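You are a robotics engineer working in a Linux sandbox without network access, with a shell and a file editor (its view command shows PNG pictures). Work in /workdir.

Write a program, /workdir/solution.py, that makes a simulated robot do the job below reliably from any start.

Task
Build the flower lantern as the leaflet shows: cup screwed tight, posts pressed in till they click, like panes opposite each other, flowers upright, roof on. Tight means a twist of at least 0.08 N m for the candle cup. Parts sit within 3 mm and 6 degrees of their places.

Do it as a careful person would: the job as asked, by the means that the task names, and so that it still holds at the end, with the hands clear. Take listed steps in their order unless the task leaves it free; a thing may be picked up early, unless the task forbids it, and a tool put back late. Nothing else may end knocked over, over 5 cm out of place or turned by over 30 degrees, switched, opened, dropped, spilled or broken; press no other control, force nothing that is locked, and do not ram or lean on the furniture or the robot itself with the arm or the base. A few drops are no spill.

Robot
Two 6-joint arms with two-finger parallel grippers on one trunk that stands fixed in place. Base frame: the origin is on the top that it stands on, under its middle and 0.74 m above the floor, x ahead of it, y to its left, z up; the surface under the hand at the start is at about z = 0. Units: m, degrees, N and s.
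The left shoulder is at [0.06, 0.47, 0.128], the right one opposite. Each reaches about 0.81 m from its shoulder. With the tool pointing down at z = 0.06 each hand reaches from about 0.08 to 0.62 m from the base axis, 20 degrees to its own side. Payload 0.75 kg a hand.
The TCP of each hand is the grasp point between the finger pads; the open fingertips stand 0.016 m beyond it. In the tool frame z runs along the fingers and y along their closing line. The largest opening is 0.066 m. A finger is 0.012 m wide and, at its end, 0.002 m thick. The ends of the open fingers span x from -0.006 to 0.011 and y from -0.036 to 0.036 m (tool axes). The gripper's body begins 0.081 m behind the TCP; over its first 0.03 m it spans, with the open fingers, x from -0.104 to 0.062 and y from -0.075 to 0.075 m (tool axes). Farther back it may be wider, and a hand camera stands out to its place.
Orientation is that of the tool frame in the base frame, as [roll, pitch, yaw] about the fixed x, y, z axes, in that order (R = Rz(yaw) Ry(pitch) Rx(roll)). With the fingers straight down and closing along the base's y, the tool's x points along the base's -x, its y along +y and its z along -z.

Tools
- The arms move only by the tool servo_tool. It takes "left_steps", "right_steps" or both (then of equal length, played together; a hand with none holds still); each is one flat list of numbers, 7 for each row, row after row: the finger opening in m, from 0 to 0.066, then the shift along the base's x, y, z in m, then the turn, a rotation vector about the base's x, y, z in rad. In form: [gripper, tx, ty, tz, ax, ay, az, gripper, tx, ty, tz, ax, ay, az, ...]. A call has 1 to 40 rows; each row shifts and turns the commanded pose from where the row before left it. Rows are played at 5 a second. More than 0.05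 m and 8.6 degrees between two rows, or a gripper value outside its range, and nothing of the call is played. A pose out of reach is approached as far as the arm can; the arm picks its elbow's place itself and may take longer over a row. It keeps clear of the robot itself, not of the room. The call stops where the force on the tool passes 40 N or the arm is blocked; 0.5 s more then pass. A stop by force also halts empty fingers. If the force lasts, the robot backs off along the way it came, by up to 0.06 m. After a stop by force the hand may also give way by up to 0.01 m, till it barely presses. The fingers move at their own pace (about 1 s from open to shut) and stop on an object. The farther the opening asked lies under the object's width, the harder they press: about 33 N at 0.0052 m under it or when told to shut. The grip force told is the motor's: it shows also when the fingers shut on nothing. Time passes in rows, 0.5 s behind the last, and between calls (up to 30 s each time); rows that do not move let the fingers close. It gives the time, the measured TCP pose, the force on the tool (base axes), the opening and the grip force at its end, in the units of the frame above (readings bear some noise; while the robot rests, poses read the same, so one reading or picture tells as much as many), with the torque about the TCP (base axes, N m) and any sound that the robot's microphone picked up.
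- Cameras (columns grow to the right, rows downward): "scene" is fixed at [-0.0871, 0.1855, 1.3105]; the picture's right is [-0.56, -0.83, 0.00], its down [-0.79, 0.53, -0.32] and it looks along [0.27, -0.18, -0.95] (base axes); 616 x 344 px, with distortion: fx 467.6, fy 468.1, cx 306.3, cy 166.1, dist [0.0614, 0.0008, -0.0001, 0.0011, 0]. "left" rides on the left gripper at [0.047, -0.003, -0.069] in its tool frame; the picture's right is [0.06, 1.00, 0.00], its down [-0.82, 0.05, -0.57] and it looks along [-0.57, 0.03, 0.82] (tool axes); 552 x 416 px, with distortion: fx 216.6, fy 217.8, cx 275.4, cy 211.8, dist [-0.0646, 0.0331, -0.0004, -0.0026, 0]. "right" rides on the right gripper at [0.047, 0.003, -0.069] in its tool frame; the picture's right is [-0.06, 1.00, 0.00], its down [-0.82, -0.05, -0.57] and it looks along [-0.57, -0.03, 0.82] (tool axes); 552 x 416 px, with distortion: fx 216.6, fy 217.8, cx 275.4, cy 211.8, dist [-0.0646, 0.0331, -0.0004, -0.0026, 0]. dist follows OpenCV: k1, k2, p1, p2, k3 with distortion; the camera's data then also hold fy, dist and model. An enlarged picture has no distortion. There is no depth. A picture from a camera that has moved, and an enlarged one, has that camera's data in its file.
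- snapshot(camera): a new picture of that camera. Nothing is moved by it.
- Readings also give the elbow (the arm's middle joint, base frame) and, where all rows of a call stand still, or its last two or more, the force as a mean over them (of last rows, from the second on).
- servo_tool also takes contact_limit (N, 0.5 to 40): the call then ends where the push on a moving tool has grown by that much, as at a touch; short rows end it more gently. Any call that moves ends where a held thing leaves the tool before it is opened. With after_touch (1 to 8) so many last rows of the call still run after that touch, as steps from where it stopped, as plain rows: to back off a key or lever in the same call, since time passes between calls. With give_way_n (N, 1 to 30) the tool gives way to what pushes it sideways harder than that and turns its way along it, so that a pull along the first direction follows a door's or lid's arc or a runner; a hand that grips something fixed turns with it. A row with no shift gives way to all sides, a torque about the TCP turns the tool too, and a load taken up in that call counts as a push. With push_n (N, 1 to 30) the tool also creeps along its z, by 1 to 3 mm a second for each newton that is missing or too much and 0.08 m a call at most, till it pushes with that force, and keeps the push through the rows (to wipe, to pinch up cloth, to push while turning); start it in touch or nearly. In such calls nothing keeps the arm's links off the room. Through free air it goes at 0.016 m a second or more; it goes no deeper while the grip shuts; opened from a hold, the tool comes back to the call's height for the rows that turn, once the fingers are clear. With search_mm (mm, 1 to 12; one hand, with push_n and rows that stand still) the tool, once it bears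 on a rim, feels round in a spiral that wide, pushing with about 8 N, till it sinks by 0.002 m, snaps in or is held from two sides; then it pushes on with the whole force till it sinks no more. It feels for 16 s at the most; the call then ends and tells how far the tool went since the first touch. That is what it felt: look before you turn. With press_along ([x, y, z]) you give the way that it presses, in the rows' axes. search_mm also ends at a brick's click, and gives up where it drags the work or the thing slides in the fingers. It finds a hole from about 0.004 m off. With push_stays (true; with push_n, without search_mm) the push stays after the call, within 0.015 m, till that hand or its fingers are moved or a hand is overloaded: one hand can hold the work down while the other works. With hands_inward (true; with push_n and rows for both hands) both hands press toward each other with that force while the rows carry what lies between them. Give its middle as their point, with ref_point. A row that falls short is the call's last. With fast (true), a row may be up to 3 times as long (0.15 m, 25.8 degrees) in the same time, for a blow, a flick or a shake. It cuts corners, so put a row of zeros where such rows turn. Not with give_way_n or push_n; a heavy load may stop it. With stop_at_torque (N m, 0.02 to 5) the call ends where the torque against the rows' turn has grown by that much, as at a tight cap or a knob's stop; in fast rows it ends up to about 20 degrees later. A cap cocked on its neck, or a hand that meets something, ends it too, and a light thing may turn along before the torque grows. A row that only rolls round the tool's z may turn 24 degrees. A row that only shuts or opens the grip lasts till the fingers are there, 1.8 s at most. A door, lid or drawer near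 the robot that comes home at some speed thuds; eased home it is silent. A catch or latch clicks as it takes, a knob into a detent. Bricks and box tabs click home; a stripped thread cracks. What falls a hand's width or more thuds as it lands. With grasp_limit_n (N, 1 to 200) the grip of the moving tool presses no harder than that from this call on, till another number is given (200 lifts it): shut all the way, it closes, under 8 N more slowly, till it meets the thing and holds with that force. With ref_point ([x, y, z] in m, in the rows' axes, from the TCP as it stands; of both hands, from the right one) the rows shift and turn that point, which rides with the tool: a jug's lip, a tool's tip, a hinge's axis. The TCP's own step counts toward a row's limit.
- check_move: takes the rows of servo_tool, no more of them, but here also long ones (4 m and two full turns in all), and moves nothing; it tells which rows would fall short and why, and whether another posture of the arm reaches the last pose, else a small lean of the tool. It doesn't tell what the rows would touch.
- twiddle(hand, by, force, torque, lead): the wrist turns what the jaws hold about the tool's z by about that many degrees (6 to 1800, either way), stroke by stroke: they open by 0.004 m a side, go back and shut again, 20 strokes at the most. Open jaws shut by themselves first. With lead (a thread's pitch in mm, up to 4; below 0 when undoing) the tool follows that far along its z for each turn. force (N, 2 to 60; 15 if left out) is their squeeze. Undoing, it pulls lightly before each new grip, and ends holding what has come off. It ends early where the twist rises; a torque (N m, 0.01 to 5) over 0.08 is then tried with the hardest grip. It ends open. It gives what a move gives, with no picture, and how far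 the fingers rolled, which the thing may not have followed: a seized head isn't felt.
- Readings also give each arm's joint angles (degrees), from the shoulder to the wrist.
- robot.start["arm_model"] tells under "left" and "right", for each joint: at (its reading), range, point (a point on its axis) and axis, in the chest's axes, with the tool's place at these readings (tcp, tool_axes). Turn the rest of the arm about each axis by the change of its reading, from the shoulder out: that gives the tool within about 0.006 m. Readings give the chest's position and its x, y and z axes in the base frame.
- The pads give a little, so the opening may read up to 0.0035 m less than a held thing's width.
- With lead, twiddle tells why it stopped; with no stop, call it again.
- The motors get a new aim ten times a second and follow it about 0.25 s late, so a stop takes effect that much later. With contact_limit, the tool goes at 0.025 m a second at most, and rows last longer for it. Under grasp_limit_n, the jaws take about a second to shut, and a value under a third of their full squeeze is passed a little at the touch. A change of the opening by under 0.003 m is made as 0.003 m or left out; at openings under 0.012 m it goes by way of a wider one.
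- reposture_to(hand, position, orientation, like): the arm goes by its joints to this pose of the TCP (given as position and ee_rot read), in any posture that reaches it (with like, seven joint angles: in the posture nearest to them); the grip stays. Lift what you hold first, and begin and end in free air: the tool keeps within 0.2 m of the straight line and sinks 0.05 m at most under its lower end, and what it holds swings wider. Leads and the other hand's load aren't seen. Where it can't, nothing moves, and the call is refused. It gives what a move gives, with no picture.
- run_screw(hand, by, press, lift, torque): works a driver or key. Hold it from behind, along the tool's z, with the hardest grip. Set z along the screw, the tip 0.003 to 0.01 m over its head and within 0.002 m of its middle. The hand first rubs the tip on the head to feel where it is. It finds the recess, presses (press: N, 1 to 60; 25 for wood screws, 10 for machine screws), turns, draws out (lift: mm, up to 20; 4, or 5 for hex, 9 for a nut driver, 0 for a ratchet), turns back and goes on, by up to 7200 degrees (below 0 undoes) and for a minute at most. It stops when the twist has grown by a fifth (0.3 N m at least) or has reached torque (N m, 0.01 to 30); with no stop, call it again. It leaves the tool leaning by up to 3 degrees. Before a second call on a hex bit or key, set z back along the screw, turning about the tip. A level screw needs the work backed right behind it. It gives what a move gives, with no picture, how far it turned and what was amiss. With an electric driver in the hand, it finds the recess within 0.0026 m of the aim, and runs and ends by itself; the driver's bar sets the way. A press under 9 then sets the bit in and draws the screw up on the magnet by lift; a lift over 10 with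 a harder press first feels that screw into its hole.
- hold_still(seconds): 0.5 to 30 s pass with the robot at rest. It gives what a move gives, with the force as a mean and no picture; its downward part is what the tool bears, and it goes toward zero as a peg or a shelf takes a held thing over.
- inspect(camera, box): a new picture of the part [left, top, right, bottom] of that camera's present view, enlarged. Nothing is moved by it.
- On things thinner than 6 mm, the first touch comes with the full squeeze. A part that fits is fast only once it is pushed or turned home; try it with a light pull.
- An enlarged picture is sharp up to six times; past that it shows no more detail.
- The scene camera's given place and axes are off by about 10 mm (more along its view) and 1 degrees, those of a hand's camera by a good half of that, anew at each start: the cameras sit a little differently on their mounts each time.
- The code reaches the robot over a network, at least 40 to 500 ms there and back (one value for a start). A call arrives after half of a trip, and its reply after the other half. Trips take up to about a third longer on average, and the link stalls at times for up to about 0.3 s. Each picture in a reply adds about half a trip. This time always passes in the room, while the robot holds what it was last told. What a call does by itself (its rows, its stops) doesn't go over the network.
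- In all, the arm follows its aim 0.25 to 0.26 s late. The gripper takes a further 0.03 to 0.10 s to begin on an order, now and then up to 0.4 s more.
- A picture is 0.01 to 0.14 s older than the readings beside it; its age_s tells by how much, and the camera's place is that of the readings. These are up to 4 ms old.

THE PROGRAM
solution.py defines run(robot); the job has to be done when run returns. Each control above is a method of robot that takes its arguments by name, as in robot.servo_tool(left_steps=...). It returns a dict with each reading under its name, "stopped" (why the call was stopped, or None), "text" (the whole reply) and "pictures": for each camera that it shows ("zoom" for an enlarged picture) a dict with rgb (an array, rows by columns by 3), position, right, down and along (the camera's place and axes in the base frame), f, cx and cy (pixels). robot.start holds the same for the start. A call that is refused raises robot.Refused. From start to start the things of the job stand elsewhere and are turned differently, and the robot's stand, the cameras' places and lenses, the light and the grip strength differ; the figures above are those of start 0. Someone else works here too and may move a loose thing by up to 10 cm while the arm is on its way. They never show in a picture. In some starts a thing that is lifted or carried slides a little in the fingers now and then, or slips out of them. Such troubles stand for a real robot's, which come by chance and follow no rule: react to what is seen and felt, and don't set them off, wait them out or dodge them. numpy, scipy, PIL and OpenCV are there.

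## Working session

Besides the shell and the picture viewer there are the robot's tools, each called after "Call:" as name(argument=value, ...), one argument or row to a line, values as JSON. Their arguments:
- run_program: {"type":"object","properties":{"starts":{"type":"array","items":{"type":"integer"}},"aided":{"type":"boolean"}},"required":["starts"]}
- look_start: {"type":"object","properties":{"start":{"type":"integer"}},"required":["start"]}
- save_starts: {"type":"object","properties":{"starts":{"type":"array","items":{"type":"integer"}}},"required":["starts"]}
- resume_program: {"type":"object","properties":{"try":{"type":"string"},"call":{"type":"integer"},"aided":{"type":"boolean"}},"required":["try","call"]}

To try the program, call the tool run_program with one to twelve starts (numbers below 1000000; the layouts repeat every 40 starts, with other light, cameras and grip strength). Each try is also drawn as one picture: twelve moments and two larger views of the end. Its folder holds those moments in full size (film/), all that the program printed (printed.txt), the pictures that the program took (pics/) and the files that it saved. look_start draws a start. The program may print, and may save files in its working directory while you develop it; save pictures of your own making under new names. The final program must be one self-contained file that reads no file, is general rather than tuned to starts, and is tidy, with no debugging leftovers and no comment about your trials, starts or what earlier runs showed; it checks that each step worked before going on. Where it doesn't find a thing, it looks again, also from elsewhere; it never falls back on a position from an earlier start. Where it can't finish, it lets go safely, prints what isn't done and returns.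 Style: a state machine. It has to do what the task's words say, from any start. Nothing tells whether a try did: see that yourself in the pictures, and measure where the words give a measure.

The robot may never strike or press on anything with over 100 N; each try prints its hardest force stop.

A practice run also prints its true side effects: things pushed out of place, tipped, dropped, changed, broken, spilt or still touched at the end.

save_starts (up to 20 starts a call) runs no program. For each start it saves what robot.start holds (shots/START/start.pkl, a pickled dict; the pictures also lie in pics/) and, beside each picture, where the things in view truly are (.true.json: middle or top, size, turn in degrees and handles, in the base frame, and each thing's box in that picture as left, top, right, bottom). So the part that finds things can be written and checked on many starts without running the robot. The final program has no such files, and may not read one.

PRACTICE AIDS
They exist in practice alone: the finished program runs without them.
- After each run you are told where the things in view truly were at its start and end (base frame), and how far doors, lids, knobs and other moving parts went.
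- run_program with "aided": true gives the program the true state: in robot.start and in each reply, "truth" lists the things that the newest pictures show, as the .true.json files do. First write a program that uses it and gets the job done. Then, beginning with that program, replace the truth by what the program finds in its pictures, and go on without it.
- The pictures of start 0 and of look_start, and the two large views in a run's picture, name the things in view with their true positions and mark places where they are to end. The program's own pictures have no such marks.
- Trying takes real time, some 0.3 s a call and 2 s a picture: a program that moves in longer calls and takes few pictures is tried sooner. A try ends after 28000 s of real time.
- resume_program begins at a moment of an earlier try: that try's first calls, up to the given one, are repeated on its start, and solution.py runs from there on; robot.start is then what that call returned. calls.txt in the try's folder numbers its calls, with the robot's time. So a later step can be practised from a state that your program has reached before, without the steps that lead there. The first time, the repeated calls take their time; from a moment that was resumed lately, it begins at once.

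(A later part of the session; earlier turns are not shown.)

```bash
cd /workdir && cat src/k_job.py
```

```text
# ---------------------------------------------------------------- the job

# The leaflet's steps in their order: the part, and its seat on the plinth.
STEPS = [('cup', shift(z=PLINTH_TOP)),
         ('candle', shift(z=PLINTH_TOP + 12.7 * MM)),
         *(('post', shift(x * PITCH, y * PITCH, 19 * MM)) for x, y in CORNERS),
         *(('lavender pane', shift(x * PITCH, 0, PLINTH_TOP)) for x in (1, -1)),
         *(('heather pane', shift(0, y * PITCH, PLINTH_TOP) @ turn(EZ, 90)) for y in (1, -1)),
         ('roof', shift(z=145.8 * MM))]


class Job:
    """The state machine.  Each state is a method that gives the next one, or None at the end."""

    MOST_SETBACKS = 9    # within one step

    def __init__(self, robot):
        self.robot, self.scene = robot, Scene(robot)
        self.planner = Planner(self.scene)
        self.finder, self.hands = Finder(self.scene, self.planner), Handler(self.scene, self.planner)
        self.steps = list(STEPS)
        self.surveyed, self.setbacks = False, 0
        self.way, self.carries, self.twist = None, 0, 0.0

    def run(self):
        state = self.survey
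        while state:
            try:
                state = state()
            except (Trouble, self.robot.Refused) as trouble:
                print(f'Setback in "{state.__name__}": {trouble}')
                self.setbacks += 1
                state = self.recover if self.setbacks <= self.MOST_SETBACKS else self.give_up
        print('Not done: ' + ', '.join(name for name, _ in self.steps) if self.steps else 'The lantern is built.')

    # -- looking

    def survey(self):
        views = self.finder.survey(self.setbacks)
        self.surveyed = True
        for part in self.scene.missing():
            self.finder.find(part, views)
        return self.choose

    def search(self):
        """Looks for what is lost from one lookout after the other, beginning near its last place."""
        scene, views = self.scene, []
        last = next((body.T[:3, 3] for body in scene.missing() if body.T is not None), scene.board.T[:3, 3])
        lookouts = [(arm, *lookout) for arm in scene.arms if not arm.held
                    for lookout in self.finder.lookouts(arm, self.setbacks + 1)]
        for arm, _, q in sorted(lookouts, key=lambda look: norm(look[1] - last) + norm(look[0].kin.shoulder - last)):
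            self.hands.park(scene.other(arm))
            arm.opening = OPEN
            self.hands.travel(arm, q)
            views += scene.look([arm])
            for body in scene.missing() if len(views) > 2 else ():
                self.finder.find(body, views)
            if not scene.missing():
                return self.choose
        scene.insist()

    def examine(self, part):
        """Looks at a loose part from near by, along it and across it."""
        arm = min(self.scene.arms, key=lambda arm: norm(arm.kin.shoulder - part.T[:3, 3]))
        self.hands.park(self.scene.other(arm))
        along, views = heading(part.T[:3, 2]) + 25 * self.setbacks, []
        points = part.kind.outline(part.T)
        for about in (along, along + 90):
            self.hands.watch(arm, points, across=turn(EZ, about)[:3, 0])
            views += self.scene.look([arm], points + 0.6 * (points - points.mean(0)), doubted=part)
        self.finder.examine(part, views)

    # -- one step

    def choose(self):
        """Plans the next transfer."""
        if not self.steps:
            return self.finish
        if self.scene.missing():
            return self.search
        if self.way and self.way.arm.held:
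            return self.carry
        name, seat = self.steps[0]
        goal = self.scene.lantern.T @ seat
        parts = [part for part in self.scene.parts if part.name == name and part.seat is None]
        parts = [part for part in parts if part.kind.is_started(part.T, goal)] or parts
        for part in parts:
            if not part.examined:
                self.examine(part)
        self.way, direct = self.planner.plan(parts, goal)
        if self.way is None:
            parts[0].examined = False
            raise Trouble(f'no hand can take the {name}')
        if direct:
            self.way.seat = inv(self.scene.lantern.T) @ self.way.goal
        return self.fetch

    def fetch(self):
        way = self.way
        self.hands.park(self.scene.other(way.arm))
        if way.arm.astray:
            self.hands.park(way.arm)
        self.hands.pick(way)
        self.carries = 0
        if way.part.kind.is_started(way.part.T, way.goal):
            self.hands.watch_goal(way, 0)
            return self.fasten
        way.arm.rise(LIFT)
        return self.carry

    def carry(self):
        self.carries += 1
        self.hands.carry_over(self.way, turned_view=(0, 30, -30)[(self.carries - 1) % 3])
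        return self.set_down if self.way.seat is None else self.insert

    def set_down(self):
        """Puts the part down on the way, to take it anew."""
        way = self.way
        self.hands.sink(way, -6 * MM)
        self.hands.let_go(way.arm)
        self.hands.back_off(way.arm)
        return self.choose

    def insert(self):
        self.hands.enter(self.way)
        return self.fasten

    def fasten(self):
        return {CUP: self.screw, POST: self.press}.get(self.way.part.kind, self.lower)

    def screw(self):
        way = self.way
        self.hands.sink(way, 2 * MM)
        self.twist = 0.0
        for _ in range(8):
            if self.hands.screw_stroke(way):
                self.twist = self.hands.tighten(way.arm)
                if self.twist >= FIRM_TWIST:
                    break
        return self.check

    def press(self):
        self.hands.press(self.way)
        return self.check

    def lower(self):
        way = self.way
        self.hands.sink(way, way.short or -3 * MM, pace=8 * MM if way.part.kind is PANE else 3 * MM)
        return self.check

    def check(self):
        """Lets go, and sees whether the part sits as it should."""
        way, scene = self.way, self.scene
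        arm, part, kind = way.arm, way.part, way.part.kind
        self.hands.let_go(arm)
        self.hands.back_off(arm)
        scene.jolt()
        views = scene.look([arm, scene.other(arm)], kind.outline(self.hands.goal(way)), doubted=part)
        self.hands.locate_released(way, views)
        scene.insist()
        goal = self.hands.goal(way)
        if norm(part.T[:3, 3] - goal[:3, 3]) > 2.2 * MM or angle(part.T[:3, 2], EZ) > 4:
            raise Trouble(f'the {part.name} is not home')
        if kind is CUP and self.twist < FIRM_TWIST:
            raise Trouble('the cup is not tight')
        if kind is POST and 'snap' not in arm.heard:
            raise Trouble('the post has not clicked')
        if kind is CANDLE and self.finder.wick_evidence(part.T, views) < -0.05:
            part.examined = False
            raise Trouble('the wick is not up')
        scene.set_seat(part, way.seat)
        print(f'The {part.name} is in place.')
        self.steps.pop(0)
        self.way, self.setbacks = None, 0
        return self.choose

    def finish(self):
        for arm in self.scene.arms:
            self.hands.park(arm)

    # -- setbacks

    def recover(self):
        """Brings the hand that was at work into free air, with its part if it still has it."""
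        if not self.surveyed:
            return self.survey
        way = self.way
        if way and way.arm.held:
            arm, part = way.arm, way.part
            arm.relax()
            arm.set_fingers(0.0)
            if not part.kind.fits(arm.gap):
                arm.held, part.lost = None, True
            elif way.seat is not None and part.kind.is_started(arm.tool @ arm.grip, self.hands.goal(way)):
                return self.check
            else:
                self.hands.lift_clear(way)
                if self.carries >= 3:
                    self.way, self.carries = self.planner.way_back(way), 0
                return self.choose
        for arm in self.scene.arms:
            self.hands.withdraw(arm, way)
        return self.choose

    def give_up(self):
        """Sets down what is held and leaves the hands clear, as far as that can be done."""
        def set_down():
            self.hands.lift_clear(self.way)
            self.way = self.planner.way_back(self.way)
            self.hands.carry_over(self.way, 0)

        def let_go():
            self.hands.bear_down(self.way.arm, 11, steps=120)
            self.hands.let_go(self.way.arm)

        actions = [set_down, let_go] if self.way and self.way.arm.held else []
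        for arm in self.scene.arms if self.surveyed else ():
            actions += [functools.partial(self.hands.withdraw, arm, self.way), functools.partial(self.hands.park, arm)]
        for action in actions:
            try:
                action()
            except (Trouble, self.robot.Refused) as trouble:
                print(f'While giving up: {trouble}')


def run(robot):
    Job(robot).run()
```

```bash
cd /workdir && cat src/j_hands.py
```

```text
# ---------------------------------------------------------------- handling

FIRM_TWIST = 0.2    # N m as the wrist reads it: the twist asked for, the joint's friction and a margin


class Handler:
    """Picks parts up, carries them and sets them down, watched by both cameras."""

    def __init__(self, scene, planner):
        self.scene, self.planner = scene, planner

    def travel(self, arm, q, near=()):
        if q is None:
            raise Trouble(f'the {arm.hand} arm does not reach there')
        route = self.planner.route(arm, q, near)
        other = self.scene.other(arm)
        if route is None and not other.held:
            aside = self.planner.route(other, self.planner.home(other))
            if aside:
                other.follow(aside)
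                route = self.planner.route(arm, q, near)
        if route is None:
            raise Trouble(f'the {arm.hand} arm finds no free way')
        arm.follow(route)

    def park(self, arm):
        home = self.planner.home(arm)
        if np.abs(home - arm.q).max() > 3 * DEG:
            self.travel(arm, home)
        if arm.astray:
            arm.take_command()

    def watch(self, arm, points, busy=None, across=None):
        """Brings an empty hand to where it sees some points, or out of the way if there is no such place."""
        q = self.planner.lookout(arm, points, busy, across)
        arm.opening = OPEN
        self.travel(arm, self.planner.home(arm) if q is None else q)

    def locate(self, part, views):
        """Corrects the pose of a part that is not in a hand."""
        seen = self.scene.measure(part, views, part.cov)
        if seen.support < 0.5:
            part.lost = True
            raise Trouble(f'the {part.name} is not where it was')
        part.T = seen.T

    def locate_released(self, way, views):
        """Finds a part that has been let go at its goal, or above it to slide the rest."""
        part, goal = way.part, self.goal(way)
        above = part.T[2, 3] - goal[2, 3]
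        fits = [self.scene.measure(part, views, part.cov, T) for T in (part.T, raised(part.T, -above))]
        seen = max(fits, key=lambda fit: fit.support)
        part.T = seen.T
        if part.kind is PANE and above < way.short + 4 * MM:
            # The grooves hide a pane's sides, so only its face and its top can be held against the goal.
            grooved = self.scene.measure(part, views, spread(0.3 * MM, 0.2), goal, lenient=True)
            if grooved.support > max(seen.support - 0.15, 0.6):
                part.T = goal
                return
        self.locate(part, views)

    def pick(self, way):
        """Takes hold of a part, after a last look at it."""
        arm, part, kind = way.arm, way.part, way.part.kind
        arm.opening = kind.opening
        self.travel(arm, arm.joints(backed(part.T @ way.grasp, APPROACH)), [part.T[:3, 3]])
        self.locate(part, self.scene.look([arm], kind.outline(part.T), doubted=part))
        self.scene.insist()
        T = part.T @ way.grasp
        for share in (0.7, 0.45, 0.2):
            arm.line(backed(T, share * APPROACH))
            arm.settle(backed(T, share * APPROACH), sideways=2.5 * MM, upright=4 * MM, tries=4)
        arm.line(T, pace=8 * MM)
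        arm.settle(T, [mm(0, 0, 10), mm(0, 0, -30)], sideways=1.3 * MM)
        arm.set_fingers(0.0)
        if not kind.fits(arm.gap):
            part.lost = True
            raise Trouble(f'the fingers missed the {part.name}')
        grip = inv(arm.tool) @ part.T
        if kind is CUP:    # the pads square it
            grip = shift(*PAD) @ align(grip[:3, 2], grip[:3, 2] * (1, 0, 1)) @ shift(*-PAD) @ grip
        grip[1, 3] -= apply(grip, apply(way.grasp, PAD))[1]
        arm.held, arm.grip, arm.heard, part.stored = part, grip, '', False

    def sense_grip(self, arm, views):
        """Measures how an arm holds its part.  Between the pads a part can mainly slide and swivel."""
        part, best = arm.held, None
        for slid in (1, 2.5, 6):
            rolling = {ROOF: 4, CUP: slid}.get(part.kind, 1)
            doubt = spread(mm(2 * slid, 0.7, 2 * slid), np.array([rolling, 2.5 * slid, 1]))
            seen = self.scene.measure(part, views, spread_about(inv(arm.grip) @ shift(*PAD), doubt), tries=4000)
            best = seen if best is None or seen.support > best.support + 0.03 else best
            if best.support > 0.72:
                break
        if best.support < 0.45:
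            raise Trouble(f'the {part.name} is not seen in the hand')
        arm.grip = inv(arm.tool) @ best.T

    def bearing(self, arm):
        """The points of the held part that meet the lantern first, in the tool's frame."""
        points = {PANE: mm((0, -43, 0), (0, 43, 0)), ROOF: mm((48, 48, 0), (-48, -48, 0))}
        return apply(arm.grip, points.get(arm.held.kind, np.zeros((1, 3))))

    def goal(self, way):
        """The goal of a transfer; one on the lantern goes with the lantern."""
        return way.goal if way.seat is None else self.scene.lantern.T @ way.seat

    def height(self, way):
        """How far the held part's foot is above that of its goal."""
        return (way.arm.tool @ way.arm.grip)[2, 3] - self.goal(way)[2, 3]

    def course(self, way, height):
        """The tool's pose that has the held part at a height over its goal.

        A pane leans at first, so that one corner enters its groove early, and then moves over to that side
        to let the other corner in.
        """
        T = raised(self.goal(way), height)
        if way.part.kind is PANE and way.seat is not None:
            side = np.sign((way.arm.kin.shoulder - T[:3, 3]) @ T[:3, 1])
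            aside = np.interp(height, mm(100, 112, 131), mm(0, 0.7, -0.4))
            T = T @ shift(y=side * aside) @ turn(EX, -side * np.interp(height, mm(100, 112), (0, 3.5)))
        return T @ inv(way.arm.grip)

    def lead_to(self, way, height, pace=12 * MM):
        way.arm.line(self.course(way, height), pace)

    def sense(self, way):
        """Looks with both cameras at the held part and at its goal."""
        arm, kind = way.arm, way.part.kind
        entry = raised(self.goal(way), max(way.entry - 12 * MM, 0))
        focus = np.vstack([kind.outline(arm.tool @ arm.grip), kind.outline(entry)])
        views = self.scene.look([arm, self.scene.other(arm)], focus)
        self.scene.insist()
        self.sense_grip(arm, views)

    def hover(self, way, height, sideways, upright):
        return way.arm.settle(self.course(way, height), self.bearing(way.arm), sideways, upright)

    def watch_goal(self, way, height, turned_view=0):
        """Brings the other hand to where it sees the part at a height over its goal, from the side."""
        over = raised(self.goal(way), height)
        across = unit((turn(EZ, turned_view) @ over @ way.grasp)[:3, 0] * (1, 1, 0))
        self.watch(self.scene.other(way.arm), way.part.kind.outline(over), way.postures() + [way.arm.q], across)

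    def carry_over(self, way, turned_view):
        """Brings the held part to just over its first touch, and measures how it lies in the hand."""
        arm, height = way.arm, way.entry + HOVER
        self.watch_goal(way, height, turned_view)
        self.travel(arm, arm.joints(self.course(way, height)))
        for _ in range(3):
            self.hover(way, height, 2 * MM, 4 * MM)
            before = arm.grip
            self.sense(way)
            distance, turned = apart(before, arm.grip)
            if distance < 3 * MM and turned < 3:
                break

    def sink(self, way, floor, pace=3 * MM, light=7.0, firm=15.0):
        """Lowers the held part to a height, in steps that keep it in line.  Tells whether it got there."""
        heights = []
        for _ in range(60):
            heights.append(self.height(way))
            stalled = len(heights) > 2 and heights[-3] - heights[-1] < 1 * MM
            if heights[-1] <= floor or way.arm.push > (light if stalled else firm):
                break
            self.lead_to(way, heights[-1] - min(pace, max(heights[-1] - floor, 3 * MM)))
        return heights[-1] <= floor

    def enter(self, way):
        """Starts the held part into its place; where it stays on the rim, lifts it, looks and tries again."""
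        kind = way.part.kind
        for _ in range(5):
            self.hover(way, kind.entry + HOVER, 1.2 * MM, 4 * MM)
            if self.sink(way, kind.guided):
                return
            way.arm.relax()
            way.arm.rise(kind.entry + HOVER - self.height(way))
            self.scene.jolt()
            self.sense(way)
        raise Trouble(f'the {way.part.name} does not go into its place')

    def press(self, way):
        """Presses a post till it clicks, or till it slides in the fingers."""
        arm = way.arm
        for _ in range(30):
            if 'snap' in arm.heard or arm.push > 35 or self.height(way) < -12 * MM:
                break
            self.lead_to(way, self.height(way) - 3 * MM)

    def screw_stroke(self, way):
        """Takes the cup anew and turns it clockwise as far as the wrist goes.  Tells whether it met resistance."""
        arm, cup, lantern = way.arm, way.part, self.scene.lantern
        self.let_go(arm)
        arm.roll(-160 - arm.q[5] / DEG * arm.kin.sense, pace=8, still=1)
        self.scene.jolt()
        self.locate(cup, self.scene.look([arm, self.scene.other(arm)], CUP.outline(cup.T), doubted=cup))
        self.scene.insist()
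        if not CUP.is_started(cup.T, self.goal(way)):
            raise Trouble('the cup is not on its stud')
        height = np.clip(cup.T[2, 3], PLINTH_TOP, PLINTH_TOP + 4 * MM)
        middle = apply(lantern.T, EZ * (height + 24 * MM))
        arm.settle(pose(frame(-EZ, arm.tool[:3, 1]), middle), sideways=0.7 * MM, upright=2.5 * MM)
        arm.set_fingers(0.0)
        arm.held, arm.grip = cup, inv(arm.tool) @ cup.T
        self.bear_down(arm, 5)
        for _ in range(4):
            if arm.roll(79, pace=2, stop_at_torque=0.1)['stopped'] or arm.twist > 0.2:
                return True
        return False

    def tighten(self, arm):
        """Turns the cup on by degrees till the wrist feels a twist well over the one asked.  Gives that twist."""
        self.bear_down(arm, 9)
        for _ in range(10):
            if arm.twist >= FIRM_TWIST:
                break
            arm.roll(0.8, pace=2)
        return arm.twist

    def let_go(self, arm):
        part = arm.held
        arm.relax()
        part.T, part.cov = arm.tool @ arm.grip, spread(2 * MM, 2)
        arm.set_fingers(part.kind.opening)
        arm.held = None

    def back_off(self, arm):
        arm.line(backed(arm.tool, APPROACH + 5 * MM), pace=8 * MM)

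    def lift_clear(self, way):
        """Raises the held part over all that it may be between."""
        arm = way.arm
        foot = way.part.kind.outline(arm.tool @ arm.grip)[:, 2].min()
        clear = self.goal(way)[2, 3] + way.entry + HOVER + 10 * MM
        arm.rise(max(clear - foot, 5 * MM))

    def bear_down(self, arm, force, steps=8):
        """Lowers the tool in small steps till it pushes with a force."""
        for _ in range(steps):
            if arm.push > force:
                break
            arm.line(raised(arm.tool, -3 * MM))

    def withdraw(self, arm, way):
        """Opens an empty hand, and draws it back if it is close to something."""
        arm.relax()
        arm.set_fingers(max(arm.opening, way.part.kind.opening if way and way.arm is arm else 0))
        obstacles = Obstacles([body for body in (self.scene.lantern, *self.scene.parts)
                               if body.T is not None and getattr(body, 'seat', None) is None])
        if obstacles.clearance(arm.balls(arm.q, arm.gap)) < 15 * MM:
            self.back_off(arm)
```

```bash
cd /workdir && cat src/h_plan.py
```

```text
# ---------------------------------------------------------------- planning

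DOWN = pose(np.diag([-1.0, 1.0, -1.0]))
APPROACH = 45 * MM         # the straight way along the fingers to a grasp, and back from it
HOVER = 12 * MM            # height of a carried part over its first touch
LIFT = 30 * MM
PAD = mm(2.5, 0, 7)        # where the fingers bear, in the tool's frame


@functools.lru_cache(maxsize=None)
def grasps(kind, step):
    """Poses of the tool in a part's frame, about step degrees apart, the most upright first.

    Each comes with its tilt from the part's axis, and with a cost if it holds the part low or by the fingertips.
    """
    def up_to(most):
        return range(-(most // step) * step, most + 1, step)

    round_turns, square_turns, flat_turns = range(0, 360, step), range(0, 360, 90), (90, 270)
    points, turns, tilts, rolls, pads = {
        CUP: ([(0, 0, 16)], round_turns, up_to(45), up_to(20), [PAD * EZ, PAD * EZ + mm(0, 0, 5.5)]),
        CANDLE: ([(0, 0, 35)], round_turns, up_to(90), [0], [PAD]),
        POST: ([(0, 0, 110), (0, 0, 65)], square_turns, range(-90, 91, 10), [0], [PAD, PAD + mm(0, 0, 4.5)]),
        PANE: ([(0, y, 101) for y in (-18, 0, 18)], flat_turns, range(-70, 71, 10), [0], [PAD]),
        ROOF: ([(0, 0, 49.9)], flat_turns, range(-70, 71, 10), up_to(30), [PAD])}[kind]
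    found = []
    for point, about, tilt, roll, (cost, pad) in itertools.product(points, turns, tilts, rolls, enumerate(pads)):
        G = shift(*mm(*point)) @ turn(EZ, about) @ turn(EX, roll) @ turn(EY, tilt) @ DOWN @ shift(*-pad)
        found.append((G, np.hypot(tilt, 1.5 * roll), cost + (points[0][2] - point[2]) / 15))
    return sorted(found, key=lambda grasp: grasp[1])


class Transfer:
    """One arm's way to bring a part to a pose.  It lets go short above the goal, where the part slides the rest."""

    def __init__(self, cost, arm, part, grasp, goal, entry, short):
        self.cost, self.arm, self.part, self.grasp, self.goal = cost, arm, part, grasp, goal
        self.entry, self.short, self.seat = entry, short, None

    def postures(self):
        T = self.goal @ self.grasp
        poses = [raised(T, h) for h in np.linspace(self.short, self.entry + HOVER + LIFT, 4)]
        poses.append(backed(poses[0], APPROACH))
        return [q for q in map(self.arm.joints, poses) if q is not None]


class Planner:
    """Chooses hands, grasps, places to look from and ways between them."""

    LEAST_SLACK = 8
    LEAST_ROOM = 2.5 * MM

    def __init__(self, scene):
        self.scene = scene

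    def home(self, arm):
        side = np.sign(arm.kin.shoulder[1])
        return arm.joints(shift(0.24, side * 0.37, 0.31) @ turn(EZ, -side * 45) @ DOWN)

    def strain(self, arm, poses, gap, obstacles):
        """A cost for tool poses that grows near the joints' ends and near obstacles; infinite if one is barred."""
        postures = [arm.joints(T) for T in poses]
        slack = min(arm.kin.slack(q) for q in postures)
        if slack < self.LEAST_SLACK or np.abs(np.diff(postures, axis=0)).max(initial=0) > 45 * DEG:
            return np.inf
        room = min(min(obstacles.clearance(arm.balls(q, gap)), arm.leeway(q)) for q in postures)
        if room < self.LEAST_ROOM:
            return np.inf
        return (max(0, 26 - slack) / 12) ** 2 + (max(0, 14 * MM - room) / (8 * MM)) ** 2

    def fits_round(self, kind, G):
        return Obstacles([Body(kind.shape, inv(G))]).clearance(hand_balls(round(kind.opening / MM))) > self.LEAST_ROOM

    def pick_cost(self, arm, kind, T, obstacles):
        if T[2, 2] > 0.2:
            return np.inf
        poses = [backed(T, APPROACH), backed(T, APPROACH / 2), T, raised(T, LIFT)]
        return self.strain(arm, poses, kind.opening, obstacles) + (angle(T[:3, 2], -EZ) / 70) ** 2

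    def place_cost(self, arm, kind, T, entry, obstacles):
        """The cost of setting a part down, and how far above its goal the fingers have to let go."""
        if T[2, 2] > 0.2 or arm.kin.slack(arm.joints(raised(T, entry + HOVER))) < self.LEAST_SLACK:
            return np.inf, 0
        options = []
        for short in mm(0, 8, 16, 24, 32, 40, 48) if kind is PANE and entry > LIFT else [0]:
            end = raised(T, short)
            cost = self.strain(arm, [raised(T, h) for h in np.linspace(entry + HOVER, short, 4)], kind.width, obstacles)
            if cost < np.inf:
                cost += self.strain(arm, [end, backed(end, APPROACH / 2), backed(end, APPROACH)], kind.opening, obstacles)
            options.append((cost / 2 + (short / (25 * MM)) ** 2, short))
        return min(options)

    def picks(self, part, start, most_tilt=90, step=15):
        """The ways to take a part at a pose, as cost, arm and grasp, with a cost that no later one falls below."""
        kind, obstacles = part.kind, self.scene.obstacles([part], near=[start[:3, 3]])
        for (G, tilt, cost), arm in itertools.product(grasps(kind, step), self.scene.arms):
            if tilt <= most_tilt and (kind is ROOF or abs((start @ G)[2, 1]) < 0.3):
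                least = (tilt / 35) ** 2
                cost += least + self.pick_cost(arm, kind, start @ G, obstacles)
                if cost < np.inf and self.fits_round(kind, G):
                    yield cost, arm, G, least

    def transfer(self, part, start, goal, entry, picks):
        """The best way to bring a part from one pose to another by one of some picks, or None."""
        kind, obstacles, best = part.kind, self.scene.obstacles([part]), None
        goals, known = kind.copies(goal), {}
        if kind.is_started(start, goal):
            goals = [nearest(goals, start)]
        for cost, arm, G, least in picks:
            if best and least >= best.cost:
                break
            for E in goals if not best or cost < best.cost else ():
                key = arm.hand, (np.round(E @ G, 4) + 0.0).tobytes()
                if key not in known:
                    known[key] = self.place_cost(arm, kind, E @ G, entry, obstacles)
                total, short = known[key]
                if total < np.inf:
                    total += cost + 0.08 * np.abs(arm.joints(E @ G) - arm.joints(start @ G))[5]
                    if not best or total < best.cost:
                        best = Transfer(total, arm, part, G, E, entry, short)
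        return best

    def rests(self, part):
        """Free places on the board where a part can be put down on its way, standing or lying."""
        kind, board = part.kind, self.scene.board.T
        others = Obstacles([body for body in self.scene.bodies() if body is not part])
        poses = [] if kind is POST else [turn(EZ, about) for about in range(0, kind.symmetry, 30)]
        if kind in (CANDLE, POST) and part.T[2, 2] < 0.5:
            lying = shift(-kind.height / 2, 0, kind.width / 2) @ turn(EY, 90)
            poses += [turn(EZ, about) @ lying for about in range(0, 360, 90)]
        for x, y, T in itertools.product(mm(-105, -70, 0, 70, 105), mm(-90, -45, 0, 55, 105, 150, 200), poses):
            T = shift(x, y, BOARD_TOP) @ T
            footprint = kind.outline(T)[:, :2]
            probes = [(*(point + side), BOARD_TOP + height, 0) for point in footprint
                      for side in mm((10, 0), (0, 10), (-10, 0), (0, -10)) for height in mm(4, 15, 40, 70)]
            if (np.abs(footprint) < BOARD_HALF - 5 * MM).all() and others.clearance(carry(board, np.array(probes))) > 3 * MM:
                yield board @ T

    def plan(self, parts, goal):
        """The next transfer toward a goal for the handiest of some like parts: straight there, or to a rest."""
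        part, kind = parts[0], parts[0].kind

        def to_goal(part, start):
            return self.transfer(part, start, goal, kind.entry, self.picks(part, start, 0 if kind is CUP else 90))

        best = min(filter(None, (to_goal(like, like.T) for like in parts)), key=lambda way: way.cost, default=None)
        if kind is PANE or best and (kind is POST or best.cost < 5 or kind.is_started(best.part.T, goal)):
            return best, True
        onward = [(way.cost + 2.5, rest) for rest in self.rests(part) for way in [to_goal(part, rest)] if way]
        picks = list(self.picks(part, part.T)) or list(self.picks(part, part.T, step=5))
        least, is_direct = best.cost if best else np.inf, True
        for cost, rest in sorted(onward, key=lambda option: option[0]):
            way = cost < least and self.transfer(part, part.T, rest, 0, picks)
            if way and 0.5 * way.cost + cost < least:
                best, least, is_direct = way, 0.5 * way.cost + cost, False
        return best, is_direct

    def way_back(self, way):
        """The transfer that puts a held part down again: into its store, or at a free place."""
        arm, part = way.arm, way.part
        grasp, obstacles = inv(arm.grip), self.scene.obstacles([part])
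        entry, places = (0, self.rests(part)) if part.store is None else (16 * MM, [part.store])
        options = [(self.place_cost(arm, part.kind, T @ grasp, entry, obstacles)[0], T)
                   for place in places for T in part.kind.copies(place)]
        cost, goal = min(options, key=lambda option: option[0], default=(np.inf, None))
        return way if cost == np.inf else Transfer(cost, arm, part, grasp, goal, entry, 0)

    def route(self, arm, goal, near=()):
        """Postures that lead the arm, with what it holds, clear of everything to a goal posture."""
        obstacles = self.scene.obstacles([arm.held], [self.scene.other(arm).body()], near)
        gap = arm.gap if arm.held else max(arm.gap, arm.opening)

        def room(q):
            balls = arm.balls(q, gap)
            if arm.held:
                balls = np.vstack([balls, carry(arm.tool_at(q) @ arm.grip, arm.held.kind.balls)])
            return np.array([obstacles.clearance(balls), arm.leeway(q), (arm.kin.slack(q) - 2) * 5 * MM])

        def length(a, b):
            return norm((b - a) * arm.LEVERS)

        def free(a, b):
            shares = np.linspace(0, 1, int(length(a, b) / (9 * MM)) + 2)
            for share in np.random.default_rng(0).permutation(shares):
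                q = a + (b - a) * share
                needed = np.minimum(*(least - 1 * MM + flare * length(q, end) for end, least in ends))
                if (room(q) < np.minimum(margin, needed)).any():
                    return False
            return True

        def exits(end):
            tries = [arm.joints(raised(arm.tool_at(end), height)) for height in mm(30, 60, 100, 150)]
            tries += [end + random.normal((0, -0.5, 0.2, 0, 0.1, 0), (0.35, 0.4, 0.6, 0.3, 0.6, 0.3)) * size
                      for size in np.geomspace(0.12, 1.2, 90)]
            first = [[end]] + [[q] for q in tries if q is not None and free(end, q)][:25]
            onward = [[q, q + random.normal((0, -0.4, 0, 0, 0, 0), 0.35)] for q, in first[1:] for _ in range(2)]
            return first + [path for path in onward if free(*path)][:15]

        ends, random = [(q, room(q)) for q in (arm.q, goal)], np.random.default_rng(1)
        for margin, flare in ((30 * MM, 0.2), (20 * MM, 0.1), (14 * MM, 0.04)):
            if free(arm.q, goal):
                return [goal]
            paths = [(out, back[::-1]) for out, back in itertools.product(exits(arm.q), exits(goal))]
            for out, back in sorted(paths, key=lambda path: sum(map(length, [arm.q, *path[0], *path[1]],
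                                                                    [*path[0], *path[1], goal]))):
                if free(out[-1], back[0]):
                    return [*out, *back, goal]
        return None

    def aim_camera(self, arm, target, direction, distance, roll=0):
        """The tool's pose that has a point in the clear half of its camera's picture, seen along a direction."""
        sight = turn(EZ, heading(direction)) @ turn(EY, 90 - angle(direction, -EZ))
        camera = sight @ turn(EX, roll) @ pose(np.column_stack([EY, EZ, EX])) @ turn(EX, -17)
        return pose(camera[:3, :3], target - unit(direction) * distance) @ inv(arm.mount)

    def lookout(self, arm, points, busy=None, across=None, distances=(0.2, 0.27, 0.34)):
        """A posture from which an arm's camera sees some points well, clear of the other arm's postures busy.

        Sight lines across the horizontal direction given are preferred.
        """
        other = self.scene.other(arm).body(busy)
        hiders, obstacles = self.scene.bodies() + [other], self.scene.obstacles(extra=[other])
        options = []
        for about, dip, distance, roll in itertools.product(range(0, 360, 20), (22, 35, 50, 65), distances, (-35, 0, 35)):
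            direction = (turn(EZ, about) @ turn(EY, dip))[:3, 0]
            T = self.aim_camera(arm, points.mean(0), direction, distance, roll)
            q = arm.joints(T)
            if arm.kin.slack(q) > 12:
                cost = distance * 6 + abs(roll) / 100 + abs(dip - 35) / 40 + norm((q - arm.q) * arm.LEVERS)
                options.append((cost + (0 if across is None else 4 * (direction @ across) ** 2), q, T @ arm.mount))
        best, least = None, np.inf
        for cost, q, eye in sorted(options, key=lambda option: option[0]):
            if cost < least and min(obstacles.clearance(arm.balls(q, OPEN)), arm.leeway(q)) > 35 * MM:
                hidden = [h.shape.hides(apply(inv(h.T), eye[:3, 3]), apply(inv(h.T), points), -2 * MM) for h in hiders]
                cost += 5 * np.any(hidden, axis=0).mean()
                if cost < least:
                    best, least = q, cost
        return best
```

```bash
cd /workdir && cat src/i_finder.py
```

```text
# ---------------------------------------------------------------- finding things

class Finder:
    """Finds the board and the parts: by their colour first, and then exactly by their edges."""

    # For the left arm, and mirrored for the right one: the point looked at, the camera's place and its roll.
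    LOOKOUTS = [(mm(120, 220, 0), mm(200, 320, 370), 30), (mm(150, 120, 0), mm(300, 200, 350), 0),
                (mm(300, 0, 0), mm(360, 220, 340), -30), (mm(300, 0, 0), mm(200, 200, 360), 30),
                (mm(300, 200, 0), mm(150, 240, 330), 0), (mm(460, 250, 0), mm(360, 280, 380), 0),
                (mm(320, 250, 0), mm(240, 300, 380), 0)]
    FINGER_OPENINGS = {2: 45 * MM, 3: 25 * MM, 4: OPEN, 6: OPEN}    # lookouts with an enlarged picture of the fingers
    CELL = 5 * MM
    GRID = np.stack(np.meshgrid(np.arange(-0.06, 0.7, CELL), np.arange(-0.62, 0.62, CELL), indexing='ij'), -1)

    def __init__(self, scene, planner):
        self.scene, self.planner = scene, planner

    def lookouts(self, arm, attempt=0):
        """Postures high over the table from which all of an arm's side is seen; other ones for each attempt."""
        side = np.sign(arm.kin.shoulder[1])
        aside = mm(-15, 25, -10) * (0, 1, -1)[attempt % 3]
        for target, place, roll in self.LOOKOUTS:
            target, sight = target * (1, side, 1), (target - place - aside) * (1, side, 1)
            yield target, arm.joints(self.planner.aim_camera(arm, target, sight, norm(sight), roll * side))

    def tour(self, arm, attempt):
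        """Takes a picture at each lookout, and finds the camera's mount from the fingers that they show."""
        shots, fingers = [], []
        for k, (_, q) in enumerate(self.lookouts(arm, attempt)):
            arm.opening = OPEN
            arm.follow([q])
            shots.append((arm, arm.picture(), arm.q, arm.gap))
            fingers.append(shots[-1][1::2])
            if k in self.FINGER_OPENINGS:
                if self.FINGER_OPENINGS[k] != OPEN:
                    arm.set_fingers(self.FINGER_OPENINGS[k])
                height, width = shots[-1][1]['rgb'].shape[:2]
                fingers.append((arm.picture([width / 4, height * 0.36, width * 3 / 4, height * 0.86]), arm.gap))
        arm.follow([self.planner.home(arm)])
        eye = Body(None, arm.told_mount, spread(5 * MM, 0.6))
        Fit([(View(picture, eye), Body(finger_shape(gap), np.eye(4))) for picture, gap in fingers], [eye], tries=3000)
        arm.seen_mount = eye.T
        return shots

    def colour_map(self, views, colour, height):
        """How well each cell of the grid has a colour, at a height over the table."""
        points = np.column_stack([self.GRID.reshape(-1, 2), np.full(self.GRID[..., 0].size, height)])
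        hiders = self.scene.bodies()
        total, count = np.zeros(len(points)), np.zeros(len(points))
        for view in views:
            shown = view.shows(points, hiders) & (unit(points - view.eye.T[:3, 3])[:, 2] < -0.5)
            total[shown] += colour.likeness(view.colours(points[shown]))
            count += shown
        return (total / (count + 0.3)).reshape(self.GRID.shape[:2])

    def spots(self, likeness, radius):
        """The middles of the three fullest patches of a colour map."""
        cells = radius / self.CELL
        fullness, found = cv2.GaussianBlur(likeness, (0, 0), 0.5 * cells), []
        while len(found) < 3 and fullness.max() > 0.05:
            middle = self.GRID[np.unravel_index(fullness.argmax(), fullness.shape)]
            for _ in range(5):
                near = np.linalg.norm(self.GRID - middle, axis=2) < 1.3 * radius
                middle = np.average(self.GRID[near], axis=0, weights=likeness[near] ** 2 + 1e-9)
            fullness[near] = 0
            fullness[np.unravel_index(fullness.argmax(), fullness.shape)] = 0
            found.append(middle)
        return found

    def guess_board(self, views):
        """The plinth is the grey patch in front of the robot, and the felt lies round it."""
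        in_front = (np.abs(self.GRID - (0.32, 0)) < (0.2, 0.3)).all(2)
        spots = self.spots(self.colour_map(views, GREY, PLINTH_TOP) * in_front, 65 * MM)
        if not spots:
            raise Trouble('the plinth is not seen')
        felt = self.colour_map(views, GREEN, BOARD_TOP)
        poses = [shift(*spots[0]) @ turn(EZ, about) for about in range(-30, 31)]
        return max(poses, key=lambda T: felt[(np.abs((self.GRID - T[:2, 3]) @ T[:2, :2]) < BOARD_HALF).all(2)].sum())

    def survey(self, attempt):
        """Finds the board with all that is stored on it and calibrates the arms.  Gives the views taken."""
        scene = self.scene
        scene.board, scene.lantern, scene.parts = None, None, []
        for arm in scene.arms:
            arm.forget()
            arm.follow([self.planner.home(arm)])
        shots = [shot for arm in scene.arms for shot in self.tour(arm, attempt)]

        def views():
            return (arm.view(picture, arm.eye(q), gap) for arm, picture, q, gap in shots)

        T = self.guess_board(list(views()))
        scene.board = Body(board_shape(), T, name='board')
        scene.lantern = Body(plinth_shape(), T, scene.CREEP, 'plinth')
        scene.parts = [Part(POST, 'post', T @ shift(*place, BOARD_TOP)) for place in RACK_PLACES]
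        scene.parts += [Part(PANE, 'pane', T @ shift(*place, BOARD_TOP)) for place in STAND_PLACES]
        scene.parts += [Part(ROOF, 'roof'), Part(CANDLE, 'candle'), Part(CUP, 'cup')]
        for arm in scene.arms:
            trials = [(scene.try_calibration(view), view) for view in views() if view.eye.arm is arm]
            scene.calibrate([max(trials, key=lambda trial: trial[0])[1]], tries=10000)
        for view in views():
            scene.calibrate([view], tries=4000)
        calibrated = list(views())
        for arm in scene.arms:
            arm.sightings = []
        for view in calibrated:
            scene.calibrate([view])
        if min(len(arm.sightings) for arm in scene.arms) < 5:
            raise Trouble('the board is not seen well enough')
        self.name_panes(calibrated)
        scene.leaflets = self.find_leaflets(calibrated)
        return calibrated

    def name_panes(self, views):
        """The two bluer panes are the lavender ones."""
        def warmth(pane):
            points = apply(pane.T, mm(*itertools.product([0], range(-36, 37, 4), range(40, 105, 4))))
            hiders = [body for body in self.scene.bodies() if body is not pane]
            facing = [view for view in views if abs(unit(points.mean(0) - view.eye.T[:3, 3]) @ pane.T[:3, 0]) > 0.2]
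            colours = np.vstack([np.zeros((0, 3))] + [view.colours(points)[view.shows(points, hiders)] for view in facing])
            if len(colours) < 100:
                raise Trouble('a pane is not seen')
            return colours[:, 1:].mean()

        for rank, pane in enumerate(sorted((part for part in self.scene.parts if part.kind is PANE), key=warmth)):
            pane.name = 'lavender pane' if rank < 2 else 'heather pane'

    def find_leaflets(self, views):
        """The white patches behind the board, with the wall behind them."""
        board = self.scene.board.T
        behind = (self.GRID - board[:2, 3]) @ board[:2, 0] > BOARD_HALF[0] + 8 * MM
        white = ((self.colour_map(views, WHITE, 0) > 0.35) & behind).astype(np.uint8)
        white = cv2.morphologyEx(white, cv2.MORPH_OPEN, np.ones((3, 9), np.uint8)) > 0
        if not white[:, np.abs(self.GRID[0, :, 1] - board[1, 3]) < 0.1].any():
            raise Trouble('the leaflet is not seen')
        foot = self.GRID[white][:, 0].min()
        columns = (white & (self.GRID[..., 0] < foot + 70 * MM)).any(0)
        labels, count = label(binary_closing(np.pad(columns, 12), np.ones(12))[12:-12])
        leaflets = [leaflet_body(foot + 0.12, -1, 1)]
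        for k in range(1, count + 1):
            cells = self.GRID[white & (labels == k)]
            (front, right), left = cells.min(0) - 8 * MM, cells[:, 1].max() + 8 * MM
            leaflets.append(leaflet_body(front, min(right, left - 0.44) if right < board[1, 3] else right, left))
        return leaflets

    def resting_poses(self, kind, spot):
        """The ways in which a part can lie with its middle over a spot."""
        on_board = self.scene.is_over_board((*spot, 0))
        tilts, step = {CUP: ((0, 35, 80), 45), CANDLE: ((0, 90), 30), POST: ((0, 90), 20), PANE: ((90,), 20),
                       ROOF: ((0,), 15)}[kind]
        for tilt in tilts:
            for about in range(0, 360 if tilt else max(kind.symmetry, step), step):
                T = turn(EZ, about) @ turn(EY, tilt) @ shift(z=-kind.height / 2)
                yield moved(T, (*spot, on_board * BOARD_TOP - kind.outline(T)[:, 2].min()))

    def wick_evidence(self, T, views):
        """Positive if the top face of a candle at this pose has a pale wick in it, negative if it is seen bare."""
        ring = np.array([turn(EZ, about)[:3, 0] for about in range(0, 360, 15)])
        face = apply(T, ring * 6 * MM + mm(0, 0, 55.5))
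        middle = apply(T, np.vstack([ring * radius * MM + mm(0, 0, 57.5) for radius in (0, 0.7, 1.4, 2.1, 2.8)]))
        evidence = 0.0
        for view in views:
            sight = view.eye.T[:3, 3] - face.mean(0)
            if unit(sight) @ T[:3, 2] > 0.3 and view.focal[0] / norm(sight) > 2 / MM and view.shows(middle).all():
                wax, palest = np.percentile(view.colours(face)[:, 2], 35), np.sort(view.colours(middle)[:, 2])[3]
                evidence += (0.82 * wax - palest) * (wax > 0.25)
        return evidence

    def best_fit(self, part, poses, views):
        """The best of the fits that begin at some poses, or None if none shows the part's edges and colour."""
        kind, best = part.kind, None
        middle = shift(z=kind.height / 2)
        doubt = spread_about(middle, spread(5.5 * MM, np.array([3, 3, 7]) if kind is ROOF else 10))
        inside = 0.7 * kind.outline(inv(middle))
        for T in poses:
            place = (T @ middle)[None, :3, 3]
            near = sorted((view for view in views if view.shows(place)[0]),
                          key=lambda view: norm(view.eye.T[:3, 3] - place) / view.focal[0])[:4]
            seen = self.scene.measure(part, near, doubt, T, tries=1000)
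            if seen.support > 0.35:
                seen = self.scene.measure(part, near, spread_about(middle, spread(1 * MM, 2)), seen.T, lenient=True)
            if seen.count > 20 and seen.support > 0.55:
                points = apply(seen.T @ middle, inside)
                colours = np.vstack([view.colours(points)[view.shows(points)] for view in near])
                fill = kind.colour.likeness(colours).mean()
                seen.score = seen.support + min(fill, 0.4) + 0.06 * (seen.T[2, 2] > 0.98)
                if fill > 0.2 and (best is None or seen.score > best.score):
                    best = seen
        return best

    def find(self, body, views):
        """Looks for a lost thing anywhere in some calibrated views."""
        if body is self.scene.board:
            return self.find_board(views)
        if body is self.scene.lantern:
            return self.find_lantern(views)
        kind = body.kind
        radius = np.linalg.norm(kind.balls[:, :3] - EZ * kind.height / 2, axis=1).max()
        poses = [T for T in (body.T, body.store) if T is not None]
        for height in mm(25, 45) if kind is CANDLE else mm(22):
            for spot in self.spots(self.colour_map(views, kind.colour, height), 0.8 * radius):
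                poses += self.resting_poses(kind, spot)
        seen = self.best_fit(body, poses, views)
        if seen:
            ends = [(0, 0, 0), EZ * kind.height]
            if body.T is None or np.abs(apply(seen.T, ends) - apply(body.T, ends)).max() > 5 * MM:
                body.examined, body.alarms = False, 0
            body.T, body.cov, body.lost, body.stored = seen.T, spread(2 * MM, 3), False, False

    def find_board(self, views):
        """Finds the board where it has slid to, with all that stands on it."""
        scene = self.scene
        fits = [scene.measure(scene.board, views, spread(mm(far, far, 0.02), np.array([0.01, 0.01, far / 4])), tries=6000)
                for far in (4, 12, 30)]
        best = max(fits, key=lambda seen: seen.support)
        if best.support > 0.6 and best.count > 200:
            slide = best.T @ inv(scene.board.T)
            for body in [body for body in scene.bodies() if scene.is_over_board(body.T[:3, 3])]:
                body.T = slide @ body.T
            for part in scene.parts:
                part.store = None if part.store is None else slide @ part.store
            scene.board.lost = False
            scene.jolt()

    def find_lantern(self, views):
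        lantern = self.scene.lantern
        spots = [lantern.T[:2, 3], *self.spots(self.colour_map(views, GREY, PLINTH_TOP), 65 * MM)]
        doubt = spread(mm(10, 10, 0.02), np.array([0.01, 0.01, 7]))
        fits = [self.scene.measure(lantern, views, doubt, pose(lantern.T[:3, :3], (*spot, 0)) @ turn(EZ, about))
                for spot in spots for about in range(-45, 45, 15)]
        best = max(fits, key=lambda seen: seen.support * (seen.count > 100))
        if best.support > 0.6 and best.count > 100:
            lantern.alarms *= apart(lantern.T, best.T)[0] < 5 * MM
            lantern.T, lantern.lost = best.T, False
            self.scene.jolt()

    def examine(self, part, views):
        """Settles how a part lies, from close views."""
        part.lost = True
        self.find(part, views)
        self.scene.insist()
        if part.kind is CANDLE:
            flipped = part.T @ shift(z=55 * MM) @ turn(EX, 180)
            evidence = self.wick_evidence(part.T, views) - self.wick_evidence(flipped, views)
            if abs(evidence) < 0.05:
                raise Trouble('the wick is not seen')
            part.T = part.T if evidence > 0 else flipped
        if part.kind in (CUP, CANDLE) and part.T[2, 2] < 0.98:
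            part.T = pose(frame(part.T[:3, 2], np.cross(EZ, part.T[:3, 2])), part.T[:3, 3])
        part.examined = True
```

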